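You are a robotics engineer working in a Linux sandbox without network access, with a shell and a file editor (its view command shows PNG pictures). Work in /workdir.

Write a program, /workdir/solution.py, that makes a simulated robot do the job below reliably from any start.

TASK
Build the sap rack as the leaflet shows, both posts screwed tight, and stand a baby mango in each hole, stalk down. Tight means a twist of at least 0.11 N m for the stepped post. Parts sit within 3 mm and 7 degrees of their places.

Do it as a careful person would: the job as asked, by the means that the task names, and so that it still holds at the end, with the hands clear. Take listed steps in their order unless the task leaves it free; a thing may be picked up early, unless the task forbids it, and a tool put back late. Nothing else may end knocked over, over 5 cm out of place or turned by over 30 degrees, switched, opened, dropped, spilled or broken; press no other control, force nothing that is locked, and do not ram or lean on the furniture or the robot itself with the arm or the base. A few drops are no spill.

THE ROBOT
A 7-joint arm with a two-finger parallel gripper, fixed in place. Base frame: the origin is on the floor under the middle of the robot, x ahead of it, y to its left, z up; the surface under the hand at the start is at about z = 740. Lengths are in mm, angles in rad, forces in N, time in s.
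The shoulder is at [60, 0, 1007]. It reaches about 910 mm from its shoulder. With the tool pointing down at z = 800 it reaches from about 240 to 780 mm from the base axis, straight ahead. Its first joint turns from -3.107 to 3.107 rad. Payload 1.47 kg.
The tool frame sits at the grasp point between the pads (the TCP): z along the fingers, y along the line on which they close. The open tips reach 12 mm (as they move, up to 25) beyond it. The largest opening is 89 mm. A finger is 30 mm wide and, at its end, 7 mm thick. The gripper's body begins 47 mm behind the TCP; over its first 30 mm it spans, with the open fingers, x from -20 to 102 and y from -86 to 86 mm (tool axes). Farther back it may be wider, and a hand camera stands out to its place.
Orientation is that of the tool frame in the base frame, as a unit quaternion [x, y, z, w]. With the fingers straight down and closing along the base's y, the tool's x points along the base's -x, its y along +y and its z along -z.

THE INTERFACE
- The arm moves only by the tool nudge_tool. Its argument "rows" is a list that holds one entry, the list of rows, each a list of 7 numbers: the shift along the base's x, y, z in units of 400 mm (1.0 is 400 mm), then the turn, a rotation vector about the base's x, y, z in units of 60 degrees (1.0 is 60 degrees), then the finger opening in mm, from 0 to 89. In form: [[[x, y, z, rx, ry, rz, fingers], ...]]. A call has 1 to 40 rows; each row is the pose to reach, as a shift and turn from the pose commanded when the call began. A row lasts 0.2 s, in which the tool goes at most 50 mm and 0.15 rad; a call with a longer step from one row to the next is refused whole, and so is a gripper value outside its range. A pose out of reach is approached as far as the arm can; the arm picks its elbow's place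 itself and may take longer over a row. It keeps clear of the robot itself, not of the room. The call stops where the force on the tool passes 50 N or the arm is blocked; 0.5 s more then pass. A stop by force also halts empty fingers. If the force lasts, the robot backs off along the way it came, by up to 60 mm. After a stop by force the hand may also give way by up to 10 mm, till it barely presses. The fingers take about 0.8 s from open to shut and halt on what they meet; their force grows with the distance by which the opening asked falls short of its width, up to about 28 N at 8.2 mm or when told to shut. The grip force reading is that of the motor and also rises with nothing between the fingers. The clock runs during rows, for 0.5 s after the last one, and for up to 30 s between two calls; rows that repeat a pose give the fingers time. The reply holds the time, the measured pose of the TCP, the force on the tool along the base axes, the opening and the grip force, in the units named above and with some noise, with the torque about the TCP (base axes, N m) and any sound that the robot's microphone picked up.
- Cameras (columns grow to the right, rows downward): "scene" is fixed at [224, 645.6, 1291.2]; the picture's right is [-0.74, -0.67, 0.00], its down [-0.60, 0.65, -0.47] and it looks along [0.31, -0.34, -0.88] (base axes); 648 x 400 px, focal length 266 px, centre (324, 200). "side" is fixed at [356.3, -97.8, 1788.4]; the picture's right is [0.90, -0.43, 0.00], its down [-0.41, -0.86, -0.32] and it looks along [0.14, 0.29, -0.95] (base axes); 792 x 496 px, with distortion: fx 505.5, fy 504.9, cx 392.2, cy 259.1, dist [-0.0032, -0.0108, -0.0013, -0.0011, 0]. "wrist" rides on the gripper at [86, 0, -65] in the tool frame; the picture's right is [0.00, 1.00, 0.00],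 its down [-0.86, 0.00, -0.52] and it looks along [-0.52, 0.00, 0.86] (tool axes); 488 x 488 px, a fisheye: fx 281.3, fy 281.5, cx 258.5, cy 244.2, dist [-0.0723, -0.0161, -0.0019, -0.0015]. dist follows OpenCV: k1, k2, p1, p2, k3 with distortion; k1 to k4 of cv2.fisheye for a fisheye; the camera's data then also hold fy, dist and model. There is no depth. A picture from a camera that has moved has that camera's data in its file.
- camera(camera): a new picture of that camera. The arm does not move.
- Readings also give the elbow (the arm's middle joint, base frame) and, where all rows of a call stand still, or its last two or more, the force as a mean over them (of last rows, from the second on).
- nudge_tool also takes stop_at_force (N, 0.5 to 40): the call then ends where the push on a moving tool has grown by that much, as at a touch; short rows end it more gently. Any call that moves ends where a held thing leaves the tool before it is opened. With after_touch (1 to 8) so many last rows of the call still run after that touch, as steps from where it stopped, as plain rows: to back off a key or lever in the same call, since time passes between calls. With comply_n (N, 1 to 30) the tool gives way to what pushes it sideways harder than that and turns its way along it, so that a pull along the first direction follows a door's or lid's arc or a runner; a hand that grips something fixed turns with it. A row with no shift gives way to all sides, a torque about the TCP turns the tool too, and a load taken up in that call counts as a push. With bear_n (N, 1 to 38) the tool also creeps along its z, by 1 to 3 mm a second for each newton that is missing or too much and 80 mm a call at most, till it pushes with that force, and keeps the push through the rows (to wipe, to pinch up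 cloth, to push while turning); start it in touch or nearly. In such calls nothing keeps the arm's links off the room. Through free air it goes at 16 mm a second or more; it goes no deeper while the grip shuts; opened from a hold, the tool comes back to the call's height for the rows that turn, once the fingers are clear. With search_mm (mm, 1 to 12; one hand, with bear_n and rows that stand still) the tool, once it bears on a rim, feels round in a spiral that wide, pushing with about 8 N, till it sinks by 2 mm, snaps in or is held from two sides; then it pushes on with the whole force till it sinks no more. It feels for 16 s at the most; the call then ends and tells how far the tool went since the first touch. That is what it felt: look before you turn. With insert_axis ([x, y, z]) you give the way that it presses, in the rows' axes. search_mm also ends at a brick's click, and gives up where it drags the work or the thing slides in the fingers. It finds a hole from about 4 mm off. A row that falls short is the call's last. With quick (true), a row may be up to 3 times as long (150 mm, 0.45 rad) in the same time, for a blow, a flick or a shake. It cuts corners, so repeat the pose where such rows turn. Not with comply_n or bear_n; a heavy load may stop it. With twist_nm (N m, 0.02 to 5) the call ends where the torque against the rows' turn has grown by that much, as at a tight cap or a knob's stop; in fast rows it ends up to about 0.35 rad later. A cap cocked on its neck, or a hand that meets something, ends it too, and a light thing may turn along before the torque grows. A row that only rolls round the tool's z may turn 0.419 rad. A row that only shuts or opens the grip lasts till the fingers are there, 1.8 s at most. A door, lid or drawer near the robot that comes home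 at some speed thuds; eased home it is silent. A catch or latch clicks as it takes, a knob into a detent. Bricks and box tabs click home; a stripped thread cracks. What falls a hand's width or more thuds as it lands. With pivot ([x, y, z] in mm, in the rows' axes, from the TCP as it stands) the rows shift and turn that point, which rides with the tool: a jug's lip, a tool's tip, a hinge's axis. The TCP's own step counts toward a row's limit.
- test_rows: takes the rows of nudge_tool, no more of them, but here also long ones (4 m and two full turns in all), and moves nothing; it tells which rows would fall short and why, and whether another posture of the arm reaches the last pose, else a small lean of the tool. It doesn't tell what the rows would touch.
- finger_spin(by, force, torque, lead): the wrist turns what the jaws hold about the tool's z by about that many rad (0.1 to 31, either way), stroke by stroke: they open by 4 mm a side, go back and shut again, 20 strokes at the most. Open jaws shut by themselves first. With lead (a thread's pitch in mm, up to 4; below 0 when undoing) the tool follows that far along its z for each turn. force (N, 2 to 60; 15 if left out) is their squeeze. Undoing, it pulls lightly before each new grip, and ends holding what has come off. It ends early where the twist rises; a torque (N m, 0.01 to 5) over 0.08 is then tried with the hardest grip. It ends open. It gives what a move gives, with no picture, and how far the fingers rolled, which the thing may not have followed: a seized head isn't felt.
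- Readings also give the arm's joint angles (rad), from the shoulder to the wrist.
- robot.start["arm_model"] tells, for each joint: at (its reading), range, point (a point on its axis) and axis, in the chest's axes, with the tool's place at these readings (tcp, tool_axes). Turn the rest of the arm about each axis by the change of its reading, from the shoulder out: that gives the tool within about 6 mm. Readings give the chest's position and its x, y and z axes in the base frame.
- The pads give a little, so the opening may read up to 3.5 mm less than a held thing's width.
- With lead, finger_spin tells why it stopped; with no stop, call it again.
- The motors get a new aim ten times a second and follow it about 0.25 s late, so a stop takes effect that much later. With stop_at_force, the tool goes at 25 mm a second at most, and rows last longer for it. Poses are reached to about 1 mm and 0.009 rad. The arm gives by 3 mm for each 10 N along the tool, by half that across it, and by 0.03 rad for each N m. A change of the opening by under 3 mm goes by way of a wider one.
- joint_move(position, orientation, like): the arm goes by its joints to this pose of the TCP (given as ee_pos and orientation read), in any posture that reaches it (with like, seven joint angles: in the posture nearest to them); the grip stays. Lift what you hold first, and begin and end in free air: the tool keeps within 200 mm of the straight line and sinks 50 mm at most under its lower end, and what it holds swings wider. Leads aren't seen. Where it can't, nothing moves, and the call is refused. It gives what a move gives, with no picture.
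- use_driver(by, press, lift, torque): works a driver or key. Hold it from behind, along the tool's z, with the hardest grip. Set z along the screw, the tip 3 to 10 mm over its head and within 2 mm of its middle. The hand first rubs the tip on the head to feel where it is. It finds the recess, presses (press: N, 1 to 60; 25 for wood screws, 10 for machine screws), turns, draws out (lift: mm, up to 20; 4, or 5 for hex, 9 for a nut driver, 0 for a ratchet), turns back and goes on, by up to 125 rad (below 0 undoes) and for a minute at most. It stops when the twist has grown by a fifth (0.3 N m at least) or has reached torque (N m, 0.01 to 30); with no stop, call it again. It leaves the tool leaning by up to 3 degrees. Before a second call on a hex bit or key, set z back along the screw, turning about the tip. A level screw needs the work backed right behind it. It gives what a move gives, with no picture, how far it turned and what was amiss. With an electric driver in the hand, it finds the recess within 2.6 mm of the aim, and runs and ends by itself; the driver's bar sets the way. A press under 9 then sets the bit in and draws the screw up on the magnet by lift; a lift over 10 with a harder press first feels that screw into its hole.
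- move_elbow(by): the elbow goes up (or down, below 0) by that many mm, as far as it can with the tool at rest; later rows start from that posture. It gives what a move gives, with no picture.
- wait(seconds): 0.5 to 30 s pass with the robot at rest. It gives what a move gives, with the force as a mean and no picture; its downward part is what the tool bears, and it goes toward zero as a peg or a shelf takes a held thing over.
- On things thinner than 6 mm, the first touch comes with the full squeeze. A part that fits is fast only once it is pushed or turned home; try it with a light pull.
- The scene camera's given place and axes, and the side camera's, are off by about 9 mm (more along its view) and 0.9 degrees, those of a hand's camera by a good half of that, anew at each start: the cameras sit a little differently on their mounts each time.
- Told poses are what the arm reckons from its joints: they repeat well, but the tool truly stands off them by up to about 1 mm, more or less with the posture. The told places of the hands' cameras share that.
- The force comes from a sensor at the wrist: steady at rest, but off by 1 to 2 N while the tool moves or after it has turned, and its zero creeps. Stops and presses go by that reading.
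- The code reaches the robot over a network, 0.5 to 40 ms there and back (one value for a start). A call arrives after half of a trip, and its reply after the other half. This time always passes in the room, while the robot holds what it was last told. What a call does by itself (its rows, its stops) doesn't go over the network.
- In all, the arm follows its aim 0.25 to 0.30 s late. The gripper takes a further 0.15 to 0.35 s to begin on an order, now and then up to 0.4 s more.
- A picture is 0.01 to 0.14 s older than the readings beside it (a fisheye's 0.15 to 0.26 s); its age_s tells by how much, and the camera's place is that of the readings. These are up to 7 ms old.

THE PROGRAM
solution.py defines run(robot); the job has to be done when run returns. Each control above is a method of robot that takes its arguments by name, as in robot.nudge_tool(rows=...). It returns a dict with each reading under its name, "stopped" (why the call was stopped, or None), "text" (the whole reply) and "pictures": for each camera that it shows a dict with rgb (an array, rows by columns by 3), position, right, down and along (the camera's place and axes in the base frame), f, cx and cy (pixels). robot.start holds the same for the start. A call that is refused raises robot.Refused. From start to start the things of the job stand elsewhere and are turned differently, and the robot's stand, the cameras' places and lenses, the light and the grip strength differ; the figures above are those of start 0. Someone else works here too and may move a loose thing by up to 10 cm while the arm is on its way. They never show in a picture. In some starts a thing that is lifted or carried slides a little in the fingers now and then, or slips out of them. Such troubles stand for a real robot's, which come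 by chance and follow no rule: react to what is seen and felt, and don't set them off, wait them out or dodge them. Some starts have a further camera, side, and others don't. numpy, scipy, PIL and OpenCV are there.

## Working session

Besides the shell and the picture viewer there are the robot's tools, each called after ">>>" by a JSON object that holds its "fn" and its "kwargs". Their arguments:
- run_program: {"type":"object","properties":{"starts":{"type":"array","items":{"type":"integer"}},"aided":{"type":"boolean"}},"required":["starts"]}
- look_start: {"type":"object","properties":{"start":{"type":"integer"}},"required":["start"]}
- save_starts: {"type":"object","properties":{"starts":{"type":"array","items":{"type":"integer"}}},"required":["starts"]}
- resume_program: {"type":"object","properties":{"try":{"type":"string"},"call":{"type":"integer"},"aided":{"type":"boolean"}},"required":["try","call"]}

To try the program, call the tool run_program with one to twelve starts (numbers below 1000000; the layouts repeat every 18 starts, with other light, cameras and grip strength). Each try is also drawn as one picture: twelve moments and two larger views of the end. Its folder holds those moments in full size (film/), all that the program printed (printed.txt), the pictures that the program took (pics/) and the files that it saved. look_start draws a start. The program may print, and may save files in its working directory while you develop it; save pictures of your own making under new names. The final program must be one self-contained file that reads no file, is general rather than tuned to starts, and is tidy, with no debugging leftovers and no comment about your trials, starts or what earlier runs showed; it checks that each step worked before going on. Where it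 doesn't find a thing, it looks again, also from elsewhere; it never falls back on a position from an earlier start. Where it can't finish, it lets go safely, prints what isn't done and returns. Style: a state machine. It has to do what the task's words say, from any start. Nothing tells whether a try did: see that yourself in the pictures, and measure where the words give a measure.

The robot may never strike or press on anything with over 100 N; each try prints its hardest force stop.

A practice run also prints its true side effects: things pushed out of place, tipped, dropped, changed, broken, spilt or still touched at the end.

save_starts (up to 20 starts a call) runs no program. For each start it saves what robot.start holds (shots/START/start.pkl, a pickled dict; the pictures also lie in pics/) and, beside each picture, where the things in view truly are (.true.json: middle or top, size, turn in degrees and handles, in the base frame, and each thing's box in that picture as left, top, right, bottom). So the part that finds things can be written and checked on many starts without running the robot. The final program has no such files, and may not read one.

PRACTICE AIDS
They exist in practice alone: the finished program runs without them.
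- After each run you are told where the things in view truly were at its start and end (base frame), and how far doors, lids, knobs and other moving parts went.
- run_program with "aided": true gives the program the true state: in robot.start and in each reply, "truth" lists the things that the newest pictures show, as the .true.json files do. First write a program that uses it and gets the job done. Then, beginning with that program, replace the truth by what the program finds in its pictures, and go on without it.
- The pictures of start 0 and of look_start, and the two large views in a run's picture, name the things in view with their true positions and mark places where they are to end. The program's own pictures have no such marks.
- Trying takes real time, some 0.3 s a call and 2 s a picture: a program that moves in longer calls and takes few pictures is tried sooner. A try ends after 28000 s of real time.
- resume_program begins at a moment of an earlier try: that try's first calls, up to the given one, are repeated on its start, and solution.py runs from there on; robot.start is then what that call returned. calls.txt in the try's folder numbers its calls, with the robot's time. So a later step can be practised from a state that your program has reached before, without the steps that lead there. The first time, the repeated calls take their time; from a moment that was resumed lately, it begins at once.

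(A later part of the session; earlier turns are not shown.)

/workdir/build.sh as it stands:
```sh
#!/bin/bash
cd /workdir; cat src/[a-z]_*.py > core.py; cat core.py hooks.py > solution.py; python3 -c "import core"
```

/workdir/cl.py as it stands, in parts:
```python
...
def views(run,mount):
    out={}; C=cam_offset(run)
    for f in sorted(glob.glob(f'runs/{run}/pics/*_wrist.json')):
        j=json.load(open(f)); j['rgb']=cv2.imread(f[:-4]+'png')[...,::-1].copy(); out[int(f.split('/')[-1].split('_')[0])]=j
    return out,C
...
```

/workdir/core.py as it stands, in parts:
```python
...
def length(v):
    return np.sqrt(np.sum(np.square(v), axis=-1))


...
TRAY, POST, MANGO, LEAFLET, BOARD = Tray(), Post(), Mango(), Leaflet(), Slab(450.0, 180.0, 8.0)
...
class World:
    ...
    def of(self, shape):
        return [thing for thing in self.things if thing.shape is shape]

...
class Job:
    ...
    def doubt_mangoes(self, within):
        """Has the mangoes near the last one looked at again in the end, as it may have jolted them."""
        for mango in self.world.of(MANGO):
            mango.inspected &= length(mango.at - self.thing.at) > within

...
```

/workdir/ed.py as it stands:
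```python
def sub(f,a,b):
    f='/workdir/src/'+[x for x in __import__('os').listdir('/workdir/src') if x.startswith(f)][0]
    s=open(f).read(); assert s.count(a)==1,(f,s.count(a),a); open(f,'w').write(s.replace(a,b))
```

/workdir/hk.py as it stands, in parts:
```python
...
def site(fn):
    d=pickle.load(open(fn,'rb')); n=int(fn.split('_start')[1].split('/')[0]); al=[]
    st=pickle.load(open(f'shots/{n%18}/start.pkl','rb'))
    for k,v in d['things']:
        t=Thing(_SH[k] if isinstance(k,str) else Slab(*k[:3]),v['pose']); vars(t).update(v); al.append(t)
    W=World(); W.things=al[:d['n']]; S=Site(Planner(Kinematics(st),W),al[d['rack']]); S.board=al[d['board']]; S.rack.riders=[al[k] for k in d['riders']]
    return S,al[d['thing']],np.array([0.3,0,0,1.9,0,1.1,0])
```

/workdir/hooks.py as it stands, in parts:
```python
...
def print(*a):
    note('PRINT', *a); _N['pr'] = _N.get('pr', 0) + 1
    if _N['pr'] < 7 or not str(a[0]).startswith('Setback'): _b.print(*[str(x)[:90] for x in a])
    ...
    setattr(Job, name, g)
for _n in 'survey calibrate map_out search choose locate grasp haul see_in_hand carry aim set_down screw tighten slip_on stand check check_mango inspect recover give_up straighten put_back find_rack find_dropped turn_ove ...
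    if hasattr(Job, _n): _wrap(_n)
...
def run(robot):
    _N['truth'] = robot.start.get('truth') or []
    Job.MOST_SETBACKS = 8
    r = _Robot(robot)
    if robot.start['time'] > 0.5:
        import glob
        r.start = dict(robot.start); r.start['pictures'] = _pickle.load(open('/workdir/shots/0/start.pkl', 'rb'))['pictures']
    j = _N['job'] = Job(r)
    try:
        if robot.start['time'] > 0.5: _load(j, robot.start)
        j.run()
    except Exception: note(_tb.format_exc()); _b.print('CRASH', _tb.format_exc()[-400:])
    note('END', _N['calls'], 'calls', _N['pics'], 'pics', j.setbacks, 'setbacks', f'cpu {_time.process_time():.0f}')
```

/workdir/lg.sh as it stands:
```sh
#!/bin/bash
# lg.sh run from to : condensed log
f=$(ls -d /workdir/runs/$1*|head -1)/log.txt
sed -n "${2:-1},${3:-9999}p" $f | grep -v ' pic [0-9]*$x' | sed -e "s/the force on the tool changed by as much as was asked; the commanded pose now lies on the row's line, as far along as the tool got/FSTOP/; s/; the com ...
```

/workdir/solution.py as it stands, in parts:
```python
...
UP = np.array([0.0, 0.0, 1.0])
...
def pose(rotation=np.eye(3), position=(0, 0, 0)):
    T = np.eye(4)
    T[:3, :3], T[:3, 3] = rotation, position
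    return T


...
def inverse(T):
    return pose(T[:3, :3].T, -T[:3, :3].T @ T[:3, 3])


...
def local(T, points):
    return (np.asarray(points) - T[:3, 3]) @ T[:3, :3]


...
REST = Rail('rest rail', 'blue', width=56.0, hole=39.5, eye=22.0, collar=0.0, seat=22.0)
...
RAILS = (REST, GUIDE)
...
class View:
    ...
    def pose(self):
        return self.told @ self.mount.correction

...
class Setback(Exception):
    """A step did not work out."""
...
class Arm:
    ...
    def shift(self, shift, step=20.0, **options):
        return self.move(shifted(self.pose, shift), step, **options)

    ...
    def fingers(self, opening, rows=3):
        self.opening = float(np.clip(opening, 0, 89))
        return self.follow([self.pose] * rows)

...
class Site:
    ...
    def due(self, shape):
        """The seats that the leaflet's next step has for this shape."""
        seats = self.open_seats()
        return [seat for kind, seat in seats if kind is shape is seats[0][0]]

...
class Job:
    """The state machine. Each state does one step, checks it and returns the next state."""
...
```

```bash
cd /workdir && python3 - <<'E'
from ed import sub
sub('h','self.doubt_mangoes(within=np.inf)','self.doubt_mangoes()')
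sub('h','self.doubt_mangoes(within=100)','self.doubt_mangoes()')
sub('h','''    def doubt_mangoes(self, within):
        """Has the mangoes near the last one looked at again in the end, as it may have jolted them."""
        for mango in self.world.of(MANGO):
            mango.inspected &= length(mango.at - self.thing.at) > within
''','''    def doubt_mangoes(self):
        """Has all the mangoes looked at again in the end, as the last one may have jolted them."""
        for mango in self.world.of(MANGO):
            mango.inspected = False
''')
sub('h','25, 450, 0.6','25, 700, 0.6')
E
./build.sh; cp core.py solution.py; cat runs/039_start880110/printed.txt | head; awk '{printf "%s", substr($4,1,1)} NR%100==0 {print " " NR}' runs/039_start880110/calls.txt; echo; n=$(grep -n 'cannot be brought' runs/034_start237305/log.txt | cut -d: -f1); W=160 ./lg.sh 034_start237305 $((n-42)) $((n+14)) | grep -v 'pic [0-9]'
```

```text
Setback: a move ended early (stopped in row 10: the held thing left the tool; the commanded pose is now the measured one).
The sap rack is built and filled.
njwcjwcjwcjwcjwcjjwcjwcjwcjwcjwcnjwcjwcnjwcnwcnnnnwcjwcnnnnnnnnnnffnnnjwcjwcnjwcjjwcnjwcnwcnnnnwcjjj 100
wcnnnnnnnjwcjwcnjwcnwcnnnnwcjwcnnnnnnnnnnffnnnjwcjwcnjwcjwcnjwcnwcnnnnnnjwcjwcjwcnjwcjwcnjwcnwcnnnnw 200
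cjwcnnnnnnnjwcjwcnjwcjwcnjwcnwcnnnnwcjwcnnnnnnnjwcjwcnjwcjwcnjwcnwcnnwnnwcjjjjjwcjwcnnnnnnnjjwcjwcnj 300
wcjwcnjwcnwcnnwnnwcjjwcjwcnnnnnnnjwcjjwcnjwcjwcnjwcnwcnnwnnwcjjjjjwcnnnnnnnjwcjjwcnjwcjwcnjwcnwcnnwn 400
nwcjjjjjwcnnnnnnnjwcjwcnjwcnwcnnwnnwnnnnnnnjwcjwcnjjjwcjwcnjwcnwcnnwnnwnnwcjjjjwcnnnnnnnjwcjwcnjwcnw 500
cnnwnnwcjjjjwcnnnnnnnjwcjwcnjwcnwcnnwnnwnnnnnnnjwcjwcnjwcjwcnjwcnwcnnwnnnnnnnjwcjwcnjwcjwcnjwcjwcnjw 600
cnwcnnwnnwnnnnnnnjwcjwcnjwcjwcnjwcjwcnjwcjwcn
 #72 joint_ t210 [446.9 88.7 912.3] F[-0.1 0. -0.2] g88.8/0.0 dq0.05 J[ 0.1 -0.2 0.1 2.4 0. 0.9 0.2] 
 #75 joint_ t214 [ 449.9 -202.9 912.2] F[ 0. -0.1 -0.1] g88.8/0.0 dq0.28 J[-0.2 -0. -0.3 2.2 -0. 0.9 0.1] 
 >check d post [460.9 147.1 803.9] y173.4 e90.0 lk0.98 | err [ 0.9 -0.9 0.9] true y-149 t0
 >rack p tray [460.8 -60.9 756.9] y-90.0 e0.0 lk0.92 | err [ 0.8 -0.9 0.9] true y-90 t0 local [-208. 0. 4.] [-0. 0.]
== choose after #77
== locate after #77
 #78 nudge_ t217 [ 448.7 -203.4 912.2] F[ 0. -0.1 -0.2] g88.8/0.1 
 #79 joint_ t219 [ 395.6 -496.7 910.4] F[-0.2 -0.2 -0.4] g88.8/0.0 dq0.03 J[-0.9 0.5 -0.1 1.5 0. 1.1 0.1] 
 #82 joint_ t222 [ 382.1 -519.2 909. ] F[ 1.1 -0.7 -0.6] g88.8/0.0 dq0.04 J[-1.1 0.5 -0.1 1.5 0.4 1.2 1.3] 
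 >locate d post [ 402.6 -507.7 799.1] y121.3 e89.7 lk0.79 | err [-0.4 -1.7 0.1] true y49 t0
 plan cost 1.4 slant 0 roll -0 cam True pull None
== grasp after #84
 #85 nudge_ t226 [ 382.4 -518.9 909.3] F[ 0.9 -0.6 -0.5] g33.6/0.1 
 #86 joint_ t227 [ 402.5 -507.1 887.7] F[ 0.9 -0.5 0. ] g33.6/0.1 dq0.02 J[-0.9 0.5 -0.1 1.5 0.1 1.1 1.3] 
 #89 nudge_ t230 [ 401.9 -507.3 858.7] F[ 0.2 -0.2 -0.1] g33.6/0.1 sf5 
 #92 nudge_ t235 [ 402.6 -508.2 819.8] F[-0.1 -0.2 0.2] g33.6/0.0 sf5 
 #93 nudge_ t237 [ 402.6 -508.2 819.9] F[-0.2 -0.1 0.2] g20.7/27.8 
 #94 nudge_ t238 [ 402.5 -507.6 834.4] F[ 0.1 0.1 -0.3] g20.7/28.1 sf4.5 
 #95 nudge_ t240 [ 401.9 -507.5 888. ] F[ 0. 0.1 -0.3] g20.7/27.4 
 >grasp d post [ 402.1 -507.8 801.5] y64.3 e89.3 lk0.79 | err [ 0.1 -1.8 -65.5] true y49 t0
== carry after #95
 >see_in_hand d post [ 401.6 -507.5 869. ] y-55.1 e89.7 lk0.97 | err [-0.4 -1.5 2. ] true y49 t0
 inhand [ 0.3 0.4 69.7] [-0.3 0.1 0.2]
 #98 joint_ t243 [ 460.6 -268.4 867.5] F[ 0. -0.2 -0.1] g20.7/28.4 dq0.03 J[-0.6 0.2 -0. 2.1 0. 0.8 1.2] 
 >see_in_hand d post [ 460.9 -267.1 850.3] y78.2 e86.9 lk1.00 | err [ 0.9 -0.1 3.3] true y79 t0
 inhand [ 1.5 0.4 68. ] [-0.3 3.2 0.2]
 #101 joint_ t245 [ 460.3 -271. 865. ] F[-0.2 0.1 -0.4] g20.7/27.4 dq0.01 J[-0.6 0.2 -0. 2.1 0.1 0.8 1.2] 
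 >see_in_hand d post [ 460.3 -270.8 847.1] y-108.5 e86.9 lk1.00 | err [ 0.3 -2.8 2.1] true y79 t3
 inhand [ 0.7 0.5 69.3] [-0.3 -0. 0.2]
 #104 joint_ t248 [ 461.4 -268.2 867.4] F[ 0.2 0.4 -0.1] g20.7/27.9 dq0.01 J[-0.6 0.2 -0. 2.1 0. 0.8 1.2] 
 >see_in_hand d post [ 461.5 -267. 850.2] y71.1 e86.9 lk1.00 | err [ 0.5 -1. 3.2] true y79 t0
 inhand [ 1.7 0.6 67.8] [-0.4 3.1 0.2]
PRINT Setback: the stepped post cannot be brought to its place.
== recover after #106
== carry after #106
 >see_in_hand d post [ 461.7 -266.2 850.2] y72.0 e85.9 lk1.00 | err [ 0.7 -0.2 3.2] true y79 t0
 inhand [ 1.8 0.6 67.8] [-0.4 4.1 0.2]
 #109 joint_ t251 [ 459. -271.7 865.5] F[ 0.3 0.3 -0.4] g20.7/28.2 dq0.03 J[-0.6 0.2 -0.1 2.2 0.1 0.8 1.7] 
 >see_in_hand d post [ 461.5 -269.2 847.6] y-157.6 e89.8 lk0.98 | err [ 1.5 -0.2 2.6] true y49 t4
 inhand [ 1.3 0.4 68.9] [-0.2 3.9 0.2]
 #112 nudge_ t253 [ 457.8 -270.8 866.4] F[ 0.2 0.3 -0.3] g20.7/28.3 
 goal [ 460.9 -269.1 752.8] p tray [460.8 -61.1 756.8] y-90.0 e0.0 lk0.92 | err [ 0.8 -1.1 0.8] true y-90 t0
== screw after #112
 #113 nudge_ t256 [ 458.5 -240. 839.9] F[-0.2 -0.1 -0.3] g20.7/28.1 sf4 
 #114 nudge_ t257 [ 458.8 -239.2 829.8] F[ 0.2 -0.1 -0.3] g20.7/27.9 sf4 
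```

View /workdir/runs/039_start880110/film.png

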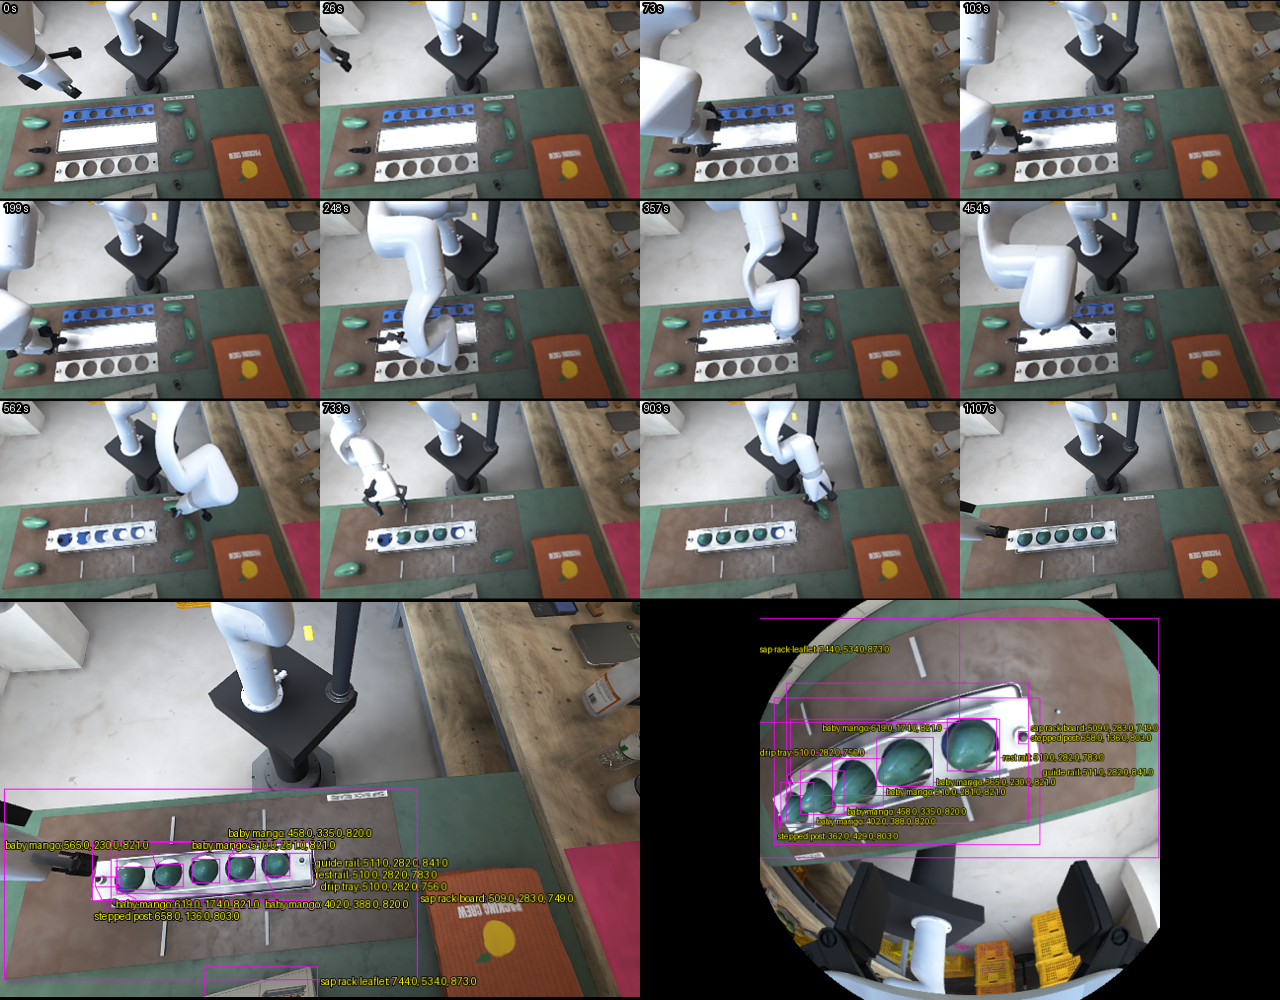

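```bash
cd /workdir && python3 - <<'E'
from ed import sub
sub('h','length(planned[:3, 3] - self.hold[:3, 3]) < 2.5','length(planned[:3, 3] - self.hold[:3, 3]) < 3.4')
E
cat > hooks_stop.py <<'E'

_ch = Job.choose
def _ch2(j):
    if _N['truth'] and j.site.due(STOP_AT) and not j.rack_in_doubt: return None
    return _ch(j)
Job.choose = _ch2
E
cat > hooks_droprail.py <<'E'


# ---- injected rail drops (development only, aided runs only)
_I = {'rng': None, 'kinds': {}, 'phase': None}
def _drop(j, where):
    sh = j.thing.shape; _I['phase'] = None; _I['kinds'][sh] = _I['kinds'].get(sh, 0) + 1
    print('INJECT', sh.name, where, local(j.site.rack.pose, (j.arm.pose @ inverse(j.hold))[:3, 3]).round())
    o = j.arm.opening; j.way_out = None
    j.arm.fingers(min(j.arm.gap + 22, 89), rows=4); j.arm.fingers(o, rows=4)
    raise Setback('dropped')
_carry, _swing, _aim = Job.carry, Job.swing, Job.aim
def _c(j):
    if _I['rng'] is None: _I['rng'] = np.random.default_rng(int(j.views[-1].rgb.sum() * 1000) % 2 ** 31)
    sh = j.thing.shape
    _I['phase'] = _I['rng'].choice(['transit', 'near']) if _N['truth'] and sh in RAILS and _I['kinds'].get(sh, 0) < 1 else None
    return _carry(j)
def _s(j, joints, splits=3):
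    if _I['phase'] == 'transit' and j.hold is not None and splits == 3:
        _swing(j, j.arm.joints + (joints - j.arm.joints) * _I['rng'].uniform(0.35, 1), 2); _drop(j, 'transit')
    return _swing(j, joints, splits)
def _a(j, view, way):
    _aim(j, view, way)
    if _I['phase']:
        j.arm.shift((-1 if j.thing.shape is REST else 1) * _I['rng'].uniform(5, 50) * j.site.rack.pose[:3, 1] + 4 * UP, step=8); _drop(j, 'near')
Job.carry, Job.swing, Job.aim = _c, _s, _a
E
sed -i 's/Job.MOST_SETBACKS = 8/Job.MOST_SETBACKS = 9 if _N["truth"] else 25/; s/find_dropped turn_over/find_dropped turn_over lift/' hooks.py
./build.sh; (cat hooks_stop.py hooks_droprail.py; echo "STOP_AT = MANGO") >> solution.py; python3 -c "
import solution, random
random.seed(77); print([18*random.randrange(100,55000)+l for l in (1,2,4,5,7,9,10,11,15,17)])"
```

```text
[944461, 299918, 386248, 234563, 285487, 229617, 972136, 137531, 346641, 563597]
```

>>> {"fn": "run_program", "kwargs": {"starts": [944461,299918,386248,234563,285487,229617,972136,137531,346641,563597], "aided": true}}

```text
start 944461: the program ran to its end; ended at 790 s after 343 calls; force stops 0; side effects: none; picture: runs/040_start944461/film.png
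truly, at the start (base frame, mm): rest rail middle [428.0, 131.0, 765.0], turned -45.0 degrees; guide rail middle [601.0, 304.0, 765.0], turned -45.0 degrees; baby mango middle [353.0, 534.0, 771.0], turned -37.0 degrees; baby mango middle [234.0, 484.0, 771.0], turned 50.0 degrees; baby mango middle [201.0, 361.0, 771.0], turned 127.0 degrees; baby mango middle [824.0, 50.0, 771.0], turned 140.0 degrees; baby mango middle [686.0, -96.0, 771.0], turned -57.0 degrees; stepped post middle [322.0, 150.0, 799.0], turned -154.0 degrees; stepped post middle [576.0, -95.0, 799.0], turned -177.0 degrees; drip tray middle [509.0, 212.0, 756.0], turned -45.0 degrees; sap rack board middle [509.0, 212.0, 749.0], turned -45.0 degrees; sap rack leaflet middle [768.0, 388.0, 873.0], turned -41.0 degrees
truly, at the end (base frame, mm): rest rail middle [509.0, 212.0, 783.0], turned -45.0 degrees; guide rail middle [509.0, 212.0, 841.0], turned 135.0 degrees; baby mango middle [353.0, 534.0, 771.0], turned -37.0 degrees; baby mango middle [234.0, 484.0, 771.0], turned 50.0 degrees; baby mango middle [201.0, 361.0, 771.0], turned 127.0 degrees; baby mango middle [824.0, 50.0, 771.0], turned 140.0 degrees; baby mango middle [686.0, -96.0, 771.0], turned -57.0 degrees; stepped post middle [362.0, 359.0, 803.0], turned -136.0 degrees; stepped post middle [656.0, 65.0, 803.0], turned -160.0 degrees; drip tray middle [509.0, 212.0, 756.0], turned -45.0 degrees; sap rack board middle [509.0, 212.0, 749.0], turned -45.0 degrees; sap rack leaflet middle [768.0, 388.0, 873.0], turned -41.0 degrees
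INJECT rest rail near [  0. -28. 140.]
Setback: dropped.
INJECT guide rail transit [  2.  38. 136.]
Setback: dropped.
Setback: the guide rail may have been moved.

start 299918: the program ran to its end; ended at 691 s after 304 calls; force stops 0; side effects: none; picture: runs/040_start299918/film.png
truly, at the start (base frame, mm): rest rail middle [463.0, 166.0, 765.0], turned -45.0 degrees; guide rail middle [636.0, 340.0, 765.0], turned -45.0 degrees; baby mango middle [388.0, 569.0, 771.0], turned -37.0 degrees; baby mango middle [269.0, 519.0, 771.0], turned 50.0 degrees; baby mango middle [237.0, 396.0, 771.0], turned 127.0 degrees; baby mango middle [860.0, 85.0, 771.0], turned 140.0 degrees; baby mango middle [722.0, -60.0, 771.0], turned -57.0 degrees; stepped post middle [166.0, 460.0, 799.0], turned 59.0 degrees; stepped post middle [824.0, -97.0, 799.0], turned 139.0 degrees; drip tray middle [544.0, 248.0, 756.0], turned -45.0 degrees; sap rack board middle [544.0, 248.0, 749.0], turned -45.0 degrees
truly, at the end (base frame, mm): rest rail middle [544.0, 247.0, 783.0], turned -45.0 degrees; guide rail middle [545.0, 247.0, 841.0], turned -45.0 degrees; baby mango middle [388.0, 569.0, 771.0], turned -37.0 degrees; baby mango middle [269.0, 519.0, 771.0], turned 50.0 degrees; baby mango middle [237.0, 396.0, 771.0], turned 127.0 degrees; baby mango middle [860.0, 85.0, 771.0], turned 140.0 degrees; baby mango middle [722.0, -60.0, 771.0], turned -57.0 degrees; stepped post middle [397.0, 394.0, 803.0], turned 17.0 degrees; stepped post middle [692.0, 100.0, 803.0], turned 157.0 degrees; drip tray middle [544.0, 247.0, 756.0], turned -45.0 degrees; sap rack board middle [544.0, 248.0, 749.0], turned -45.0 degrees; sap rack leaflet middle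 [738.0, 521.0, 873.0], turned -45.0 degrees
INJECT rest rail transit [  0.  -3. 136.]
Setback: dropped.
INJECT guide rail transit [  1.   3. 134.]
Setback: dropped.

start 386248: the program ran to its end; ended at 840 s after 379 calls; force stops 0; side effects: none; picture: runs/040_start386248/film.png
truly, at the start (base frame, mm): rest rail middle [291.0, -165.0, 760.0], turned 91.0 degrees; guide rail middle [590.0, -160.0, 765.0], turned -90.0 degrees; baby mango middle [577.0, 178.0, 771.0], turned -82.0 degrees; baby mango middle [457.0, 227.0, 771.0], turned 5.0 degrees; baby mango middle [348.0, 163.0, 771.0], turned 82.0 degrees; baby mango middle [568.0, -498.0, 771.0], turned 95.0 degrees; baby mango middle [367.0, -503.0, 771.0], turned -102.0 degrees; stepped post middle [732.0, 189.0, 753.0], turned 115.0 degrees; stepped post middle [343.0, -598.0, 799.0], turned -157.0 degrees; drip tray middle [460.0, -160.0, 756.0], turned -90.0 degrees; sap rack board middle [460.0, -160.0, 749.0], turned -90.0 degrees; sap rack leaflet middle [777.0, -160.0, 873.0], turned -95.0 degrees
truly, at the end (base frame, mm): rest rail middle [459.0, -160.0, 783.0], turned 90.0 degrees; guide rail middle [460.0, -160.0, 841.0], turned -90.0 degrees; baby mango middle [577.0, 178.0, 771.0], turned -82.0 degrees; baby mango middle [457.0, 227.0, 771.0], turned 5.0 degrees; baby mango middle [348.0, 163.0, 771.0], turned 82.0 degrees; baby mango middle [568.0, -498.0, 771.0], turned 95.0 degrees; baby mango middle [367.0, -503.0, 771.0], turned -102.0 degrees; stepped post middle [460.0, 48.0, 803.0], turned -76.0 degrees; stepped post middle [460.0, -368.0, 803.0], turned -127.0 degrees; drip tray middle [460.0, -160.0, 756.0], turned -90.0 degrees; sap rack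 board middle [460.0, -160.0, 749.0], turned -90.0 degrees; sap rack leaflet middle [777.0, -160.0, 873.0], turned -95.0 degrees
INJECT rest rail transit [  28. -127.  145.]
Setback: dropped.
INJECT guide rail transit [  3.  35. 137.]
Setback: dropped.
Setback: the guide rail may have been moved.

start 234563: the program ran to its end; ended at 811 s after 382 calls; force stops 0; side effects: none; picture: runs/040_start234563/film.png
truly, at the start (base frame, mm): rest rail middle [345.0, 90.0, 765.0], turned -90.0 degrees; guide rail middle [590.0, 90.0, 765.0], turned -90.0 degrees; baby mango middle [666.0, 469.0, 765.0], turned -34.0 degrees; baby mango middle [457.0, 477.0, 771.0], turned 5.0 degrees; baby mango middle [348.0, 413.0, 771.0], turned 82.0 degrees; baby mango middle [568.0, -248.0, 771.0], turned 95.0 degrees; baby mango middle [368.0, -253.0, 771.0], turned -102.0 degrees; stepped post middle [442.0, 398.0, 799.0], turned 67.0 degrees; stepped post middle [733.0, -217.0, 791.0], turned -16.0 degrees; drip tray middle [460.0, 90.0, 756.0], turned -90.0 degrees; sap rack board middle [460.0, 90.0, 749.0], turned -90.0 degrees; sap rack leaflet middle [771.0, 40.0, 873.0], turned -85.0 degrees
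truly, at the end (base frame, mm): rest rail middle [457.0, 94.0, 783.0], turned -90.0 degrees; guide rail middle [457.0, 94.0, 841.0], turned -90.0 degrees; baby mango middle [666.0, 469.0, 765.0], turned -35.0 degrees; baby mango middle [457.0, 477.0, 771.0], turned 5.0 degrees; baby mango middle [348.0, 413.0, 771.0], turned 82.0 degrees; baby mango middle [568.0, -248.0, 771.0], turned 95.0 degrees; baby mango middle [368.0, -253.0, 771.0], turned -102.0 degrees; stepped post middle [458.0, 301.0, 803.0], turned 70.0 degrees; stepped post middle [455.0, -115.0, 803.0], turned -13.0 degrees; drip tray middle [457.0, 93.0, 756.0], turned -90.0 degrees; sap rack board middle [460.0, 90.0, 749.0], turned -90.0 degrees; sap rack leaflet middle [771.0, 40.0, 873.0], turned -85.0 degrees
INJECT rest rail near [  0. -18. 140.]
Setback: dropped.
INJECT guide rail transit [ -1.  43. 137.]
Setback: dropped.
Setback: the guide rail does not go down to its place.

start 285487: the program ran to its end; ended at 839 s after 382 calls; force stops 0; side effects: none; picture: runs/040_start285487/film.png
truly, at the start (base frame, mm): rest rail middle [428.0, 202.0, 765.0], turned -45.0 degrees; guide rail middle [601.0, 375.0, 765.0], turned -45.0 degrees; baby mango middle [353.0, 604.0, 771.0], turned -37.0 degrees; baby mango middle [233.0, 555.0, 771.0], turned 50.0 degrees; baby mango middle [201.0, 432.0, 771.0], turned 127.0 degrees; baby mango middle [824.0, 121.0, 771.0], turned 140.0 degrees; baby mango middle [686.0, -25.0, 771.0], turned -57.0 degrees; stepped post middle [279.0, 458.0, 799.0], turned 45.0 degrees; stepped post middle [735.0, 28.0, 799.0], turned 25.0 degrees; drip tray middle [509.0, 283.0, 756.0], turned -45.0 degrees; sap rack board middle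 [509.0, 283.0, 749.0], turned -45.0 degrees
truly, at the end (base frame, mm): rest rail middle [509.0, 283.0, 783.0], turned -45.0 degrees; guide rail middle [509.0, 282.0, 841.0], turned 135.0 degrees; baby mango middle [353.0, 604.0, 771.0], turned -37.0 degrees; baby mango middle [233.0, 555.0, 771.0], turned 50.0 degrees; baby mango middle [201.0, 432.0, 771.0], turned 127.0 degrees; baby mango middle [824.0, 121.0, 771.0], turned 140.0 degrees; baby mango middle [686.0, -25.0, 771.0], turned -57.0 degrees; stepped post middle [361.0, 429.0, 803.0], turned 32.0 degrees; stepped post middle [656.0, 135.0, 803.0], turned 43.0 degrees; drip tray middle [509.0, 282.0, 756.0], turned -45.0 degrees; sap rack board middle [509.0, 283.0, 749.0], turned -45.0 degrees; sap rack leaflet middle [788.0, 485.0, 873.0], turned -52.0 degrees
INJECT rest rail near [  0.  -7. 140.]
Setback: dropped.
Setback: the rest rail is caught.
Setback: the rest rail is caught.
Setback: the rest rail is caught.
INJECT guide rail transit [  1.  10. 135.]

start 229617: the program ran to its end; ended at 722 s after 343 calls; force stops 0; side effects: none; picture: runs/040_start229617/film.png
truly, at the start (base frame, mm): rest rail middle [227.0, 278.0, 765.0], turned 140.0 degrees; guide rail middle [424.0, 481.0, 765.0], turned -45.0 degrees; baby mango middle [176.0, 710.0, 771.0], turned -37.0 degrees; baby mango middle [57.0, 661.0, 771.0], turned 50.0 degrees; baby mango middle [24.0, 538.0, 771.0], turned 127.0 degrees; baby mango middle [647.0, 227.0, 771.0], turned 140.0 degrees; baby mango middle [510.0, 81.0, 771.0], turned -57.0 degrees; stepped post middle [121.0, 786.0, 799.0], turned 72.0 degrees; stepped post middle [614.0, 163.0, 799.0], turned -88.0 degrees
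truly, at the end (base frame, mm): rest rail middle [331.0, 389.0, 783.0], turned 135.0 degrees; guide rail middle [331.0, 389.0, 841.0], turned -45.0 degrees; baby mango middle [176.0, 710.0, 771.0], turned -37.0 degrees; baby mango middle [57.0, 661.0, 771.0], turned 50.0 degrees; baby mango middle [24.0, 538.0, 771.0], turned 127.0 degrees; baby mango middle [647.0, 227.0, 771.0], turned 140.0 degrees; baby mango middle [510.0, 81.0, 771.0], turned -57.0 degrees; stepped post middle [184.0, 537.0, 803.0], turned 31.0 degrees; stepped post middle [478.0, 242.0, 803.0], turned -100.0 degrees; drip tray middle [331.0, 390.0, 756.0], turned -45.0 degrees; sap rack board middle [332.0, 389.0, 749.0], turned -45.0 degrees; sap rack leaflet middle [494.0, 692.0, 873.0], turned -50.0 degrees
Setback: the stepped post may have been moved.
INJECT rest rail near [ -0. -35. 140.]
Setback: dropped.
INJECT guide rail transit [ -2.  56. 137.]
Setback: dropped.

start 972136: the program ran to its end; ended at 757 s after 347 calls; force stops 0; side effects: none; picture: runs/040_start972136/film.png
truly, at the start (base frame, mm): rest rail middle [271.0, 244.0, 765.0], turned 137.0 degrees; guide rail middle [460.0, 446.0, 765.0], turned -45.0 degrees; baby mango middle [282.0, 804.0, 763.0], turned -35.0 degrees; baby mango middle [92.0, 625.0, 771.0], turned 50.0 degrees; baby mango middle [60.0, 502.0, 771.0], turned 127.0 degrees; baby mango middle [751.0, 269.0, 763.0], turned 174.0 degrees; baby mango middle [545.0, 46.0, 771.0], turned -57.0 degrees; stepped post middle [257.0, 627.0, 799.0], turned -142.0 degrees; stepped post middle [682.0, 107.0, 799.0], turned 133.0 degrees; drip tray middle [368.0, 354.0, 756.0], turned -45.0 degrees; sap rack board middle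 [368.0, 354.0, 749.0], turned -45.0 degrees
truly, at the end (base frame, mm): rest rail middle [367.0, 353.0, 783.0], turned 135.0 degrees; guide rail middle [441.0, 425.0, 761.0], turned -45.0 degrees; baby mango middle [282.0, 804.0, 763.0], turned -35.0 degrees; baby mango middle [92.0, 625.0, 771.0], turned 50.0 degrees; baby mango middle [60.0, 502.0, 771.0], turned 127.0 degrees; baby mango middle [751.0, 269.0, 763.0], turned 174.0 degrees; baby mango middle [545.0, 46.0, 771.0], turned -57.0 degrees; stepped post middle [220.0, 501.0, 803.0], turned -156.0 degrees; stepped post middle [515.0, 207.0, 803.0], turned 149.0 degrees; drip tray middle [368.0, 354.0, 756.0], turned -45.0 degrees; sap rack board middle [368.0, 354.0, 749.0], turned -45.0 degrees; sap rack leaflet middle [533.0, 636.0, 873.0], turned -47.0 degrees
INJECT rest rail near [  1. -15. 140.]
Setback: dropped.
INJECT guide rail near [  0.  18. 138.]
Setback: dropped.
Setback: the guide rail cannot be reached.
Setback: the guide rail cannot be reached.
Not done. Still to be put in place: guide rail, baby mango, baby mango, baby mango, baby mango, baby mango

start 137531: the program ran to its end; ended at 673 s after 308 calls; force stops 0; side effects: none; picture: runs/040_start137531/film.png
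truly, at the start (base frame, mm): rest rail middle [345.0, -60.0, 765.0], turned -90.0 degrees; guide rail middle [590.0, -60.0, 765.0], turned -90.0 degrees; baby mango middle [666.0, 328.0, 765.0], turned -42.0 degrees; baby mango middle [457.0, 327.0, 771.0], turned 5.0 degrees; baby mango middle [347.0, 263.0, 771.0], turned 82.0 degrees; baby mango middle [667.0, -372.0, 763.0], turned -113.0 degrees; baby mango middle [368.0, -403.0, 771.0], turned -102.0 degrees; stepped post middle [469.0, 261.0, 799.0], turned -152.0 degrees; stepped post middle [403.0, -506.0, 799.0], turned 49.0 degrees; drip tray middle [460.0, -60.0, 756.0], turned -90.0 degrees; sap rack board middle [460.0, -60.0, 749.0], turned -90.0 degrees
truly, at the end (base frame, mm): rest rail middle [458.0, -62.0, 783.0], turned -90.0 degrees; guide rail middle [458.0, -62.0, 841.0], turned -90.0 degrees; baby mango middle [666.0, 328.0, 765.0], turned -42.0 degrees; baby mango middle [457.0, 327.0, 771.0], turned 5.0 degrees; baby mango middle [347.0, 263.0, 771.0], turned 82.0 degrees; baby mango middle [667.0, -372.0, 763.0], turned -113.0 degrees; baby mango middle [368.0, -403.0, 771.0], turned -102.0 degrees; stepped post middle [457.0, 146.0, 803.0], turned -150.0 degrees; stepped post middle [459.0, -270.0, 803.0], turned 84.0 degrees; drip tray middle [458.0, -62.0, 756.0], turned -90.0 degrees; sap rack board middle [460.0, -60.0, 749.0], turned -90.0 degrees; sap rack leaflet middle [785.0, -24.0, 873.0], turned -95.0 degrees
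INJECT rest rail transit [  3. -58. 140.]
Setback: dropped.
INJECT guide rail near [ -0.  36. 138.]
Setback: dropped.

start 346641: the program ran to its end; ended at 671 s after 294 calls; force stops 0; side effects: none; picture: runs/040_start346641/film.png
truly, at the start (base frame, mm): rest rail middle [345.0, -60.0, 765.0], turned -90.0 degrees; guide rail middle [590.0, -60.0, 765.0], turned -90.0 degrees; baby mango middle [577.0, 278.0, 771.0], turned -82.0 degrees; baby mango middle [457.0, 327.0, 771.0], turned 5.0 degrees; baby mango middle [348.0, 263.0, 771.0], turned 82.0 degrees; baby mango middle [568.0, -398.0, 771.0], turned 95.0 degrees; baby mango middle [368.0, -403.0, 771.0], turned -102.0 degrees; stepped post middle [286.0, 151.0, 799.0], turned 5.0 degrees; stepped post middle [482.0, -479.0, 799.0], turned -50.0 degrees; drip tray middle [460.0, -60.0, 756.0], turned -90.0 degrees
truly, at the end (base frame, mm): rest rail middle [459.0, -61.0, 783.0], turned -90.0 degrees; guide rail middle [459.0, -61.0, 841.0], turned -90.0 degrees; baby mango middle [577.0, 278.0, 771.0], turned -82.0 degrees; baby mango middle [457.0, 327.0, 771.0], turned 5.0 degrees; baby mango middle [348.0, 263.0, 771.0], turned 82.0 degrees; baby mango middle [568.0, -398.0, 771.0], turned 95.0 degrees; baby mango middle [368.0, -403.0, 771.0], turned -102.0 degrees; stepped post middle [460.0, 147.0, 803.0], turned -42.0 degrees; stepped post middle [459.0, -269.0, 803.0], turned -17.0 degrees; drip tray middle [459.0, -61.0, 756.0], turned -90.0 degrees; sap rack board middle [460.0, -60.0, 749.0], turned -90.0 degrees; sap rack leaflet middle [782.0, 19.0, 873.0], turned -96.0 degrees
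INJECT rest rail transit [  0. -21. 138.]
Setback: dropped.
INJECT guide rail transit [  2.  63. 138.]
Setback: dropped.

start 563597: the program ran to its end; ended at 534 s after 254 calls; force stops 0; side effects: none; picture: runs/040_start563597/film.png
truly, at the start (base frame, mm): rest rail middle [395.0, -60.0, 765.0], turned -90.0 degrees; guide rail middle [640.0, -60.0, 765.0], turned -90.0 degrees; baby mango middle [718.0, 298.0, 766.0], turned -6.0 degrees; baby mango middle [507.0, 327.0, 771.0], turned 5.0 degrees; baby mango middle [398.0, 263.0, 771.0], turned 82.0 degrees; baby mango middle [719.0, -358.0, 765.0], turned -29.0 degrees; baby mango middle [417.0, -403.0, 771.0], turned -102.0 degrees; stepped post middle [617.0, 271.0, 799.0], turned -53.0 degrees; stepped post middle [581.0, -494.0, 799.0], turned -144.0 degrees; drip tray middle [510.0, -60.0, 756.0], turned -90.0 degrees; sap rack board middle [510.0, -60.0, 749.0], turned -90.0 degrees
truly, at the end (base frame, mm): rest rail middle [424.0, -61.0, 761.0], turned -90.0 degrees; guide rail middle [640.0, -60.0, 765.0], turned -90.0 degrees; baby mango middle [718.0, 298.0, 766.0], turned -6.0 degrees; baby mango middle [507.0, 327.0, 771.0], turned 5.0 degrees; baby mango middle [398.0, 263.0, 771.0], turned 82.0 degrees; baby mango middle [719.0, -358.0, 765.0], turned -30.0 degrees; baby mango middle [417.0, -403.0, 771.0], turned -102.0 degrees; stepped post middle [510.0, 148.0, 803.0], turned -50.0 degrees; stepped post middle [509.0, -268.0, 803.0], turned -113.0 degrees; drip tray middle [510.0, -60.0, 756.0], turned -90.0 degrees; sap rack board middle [510.0, -60.0, 749.0], turned -90.0 degrees; sap rack leaflet middle [813.0, 32.0, 873.0], turned -93.0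 degrees
INJECT rest rail near [ -1. -37. 140.]
Setback: dropped.
Setback: the rest rail cannot be reached.
Setback: the rest rail cannot be reached.
Setback: the rest rail cannot be reached.
Setback: the rest rail cannot be reached.
Not done. Still to be put in place: rest rail, guide rail, baby mango, baby mango, baby mango, baby mango, baby mango
```

```bash
cd /workdir && ls && cat build.sh && wc -l src/*.py core.py solution.py
```

```text
build.sh
cl.py
core.py
dev.py
e1.py
e2.py
e3.py
e4.py
e5.py
e6.py
e7.py
e8.py
ed.py
exp1.py
exp10.py
exp11.py
exp12.py
exp2.py
exp3.py
exp30.py
exp4.py
exp5.py
exp6.py
exp7.py
exp8.py
exp9.py
good_039.py
hk.py
hooks.py
hooks_base.py
hooks_drop.py
hooks_droprail.py
hooks_stop.py
kin.py
lg.sh
lib0.py
log.txt
mango.pkl
mount22.pkl
mount24.pkl
mount28.pkl
mount30.pkl
mount32.pkl
mount35.pkl
mount5.pkl
o1.txt
o2.txt
pics
rp.py
runs
shapefit.py
shots
sm.sh
snap.py
solution.py
src
src_old1
src_old2
src_old3
src_old4
src_old5
src_old6
start0
t1.py
t10.py
t11.py
t12.py
t13.py
t14.py
t15.py
t16.py
t17.py
t18.py
t19.py
t2.py
t20.py
t21.py
t22.py
t23.py
t24.py
t25.py
t26.py
t27.py
t28.py
t29.py
t3.py
t30.py
t31.py
t32.py
t33.py
t34.py
t35.py
t36.py
t37.py
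t38.py
t39.py
t4.py
t40.py
t41.py
t42.py
t43.py
t44.py
t45.py
t46.py
t47.py
t48.py
t49.py
t5.py
t50.py
t51.py
t52.py
t53.py
t54.py
t55.py
t56.py
t57.py
t58.py
t6.py
t7.py
t8.py
t9.py
tools.py
truth.py
v
#!/bin/bash
cd /workdir; cat src/[a-z]_*.py > core.py; cat core.py hooks.py > solution.py; python3 -c "import core"
   106 src/a_head.py
   292 src/b_shapes.py
   204 src/c_vision.py
   252 src/d_find.py
   137 src/e_arm.py
   153 src/f_plan.py
   340 src/g_parts.py
   589 src/h_job.py
  2073 core.py
  2211 solution.py
  6357 total
```

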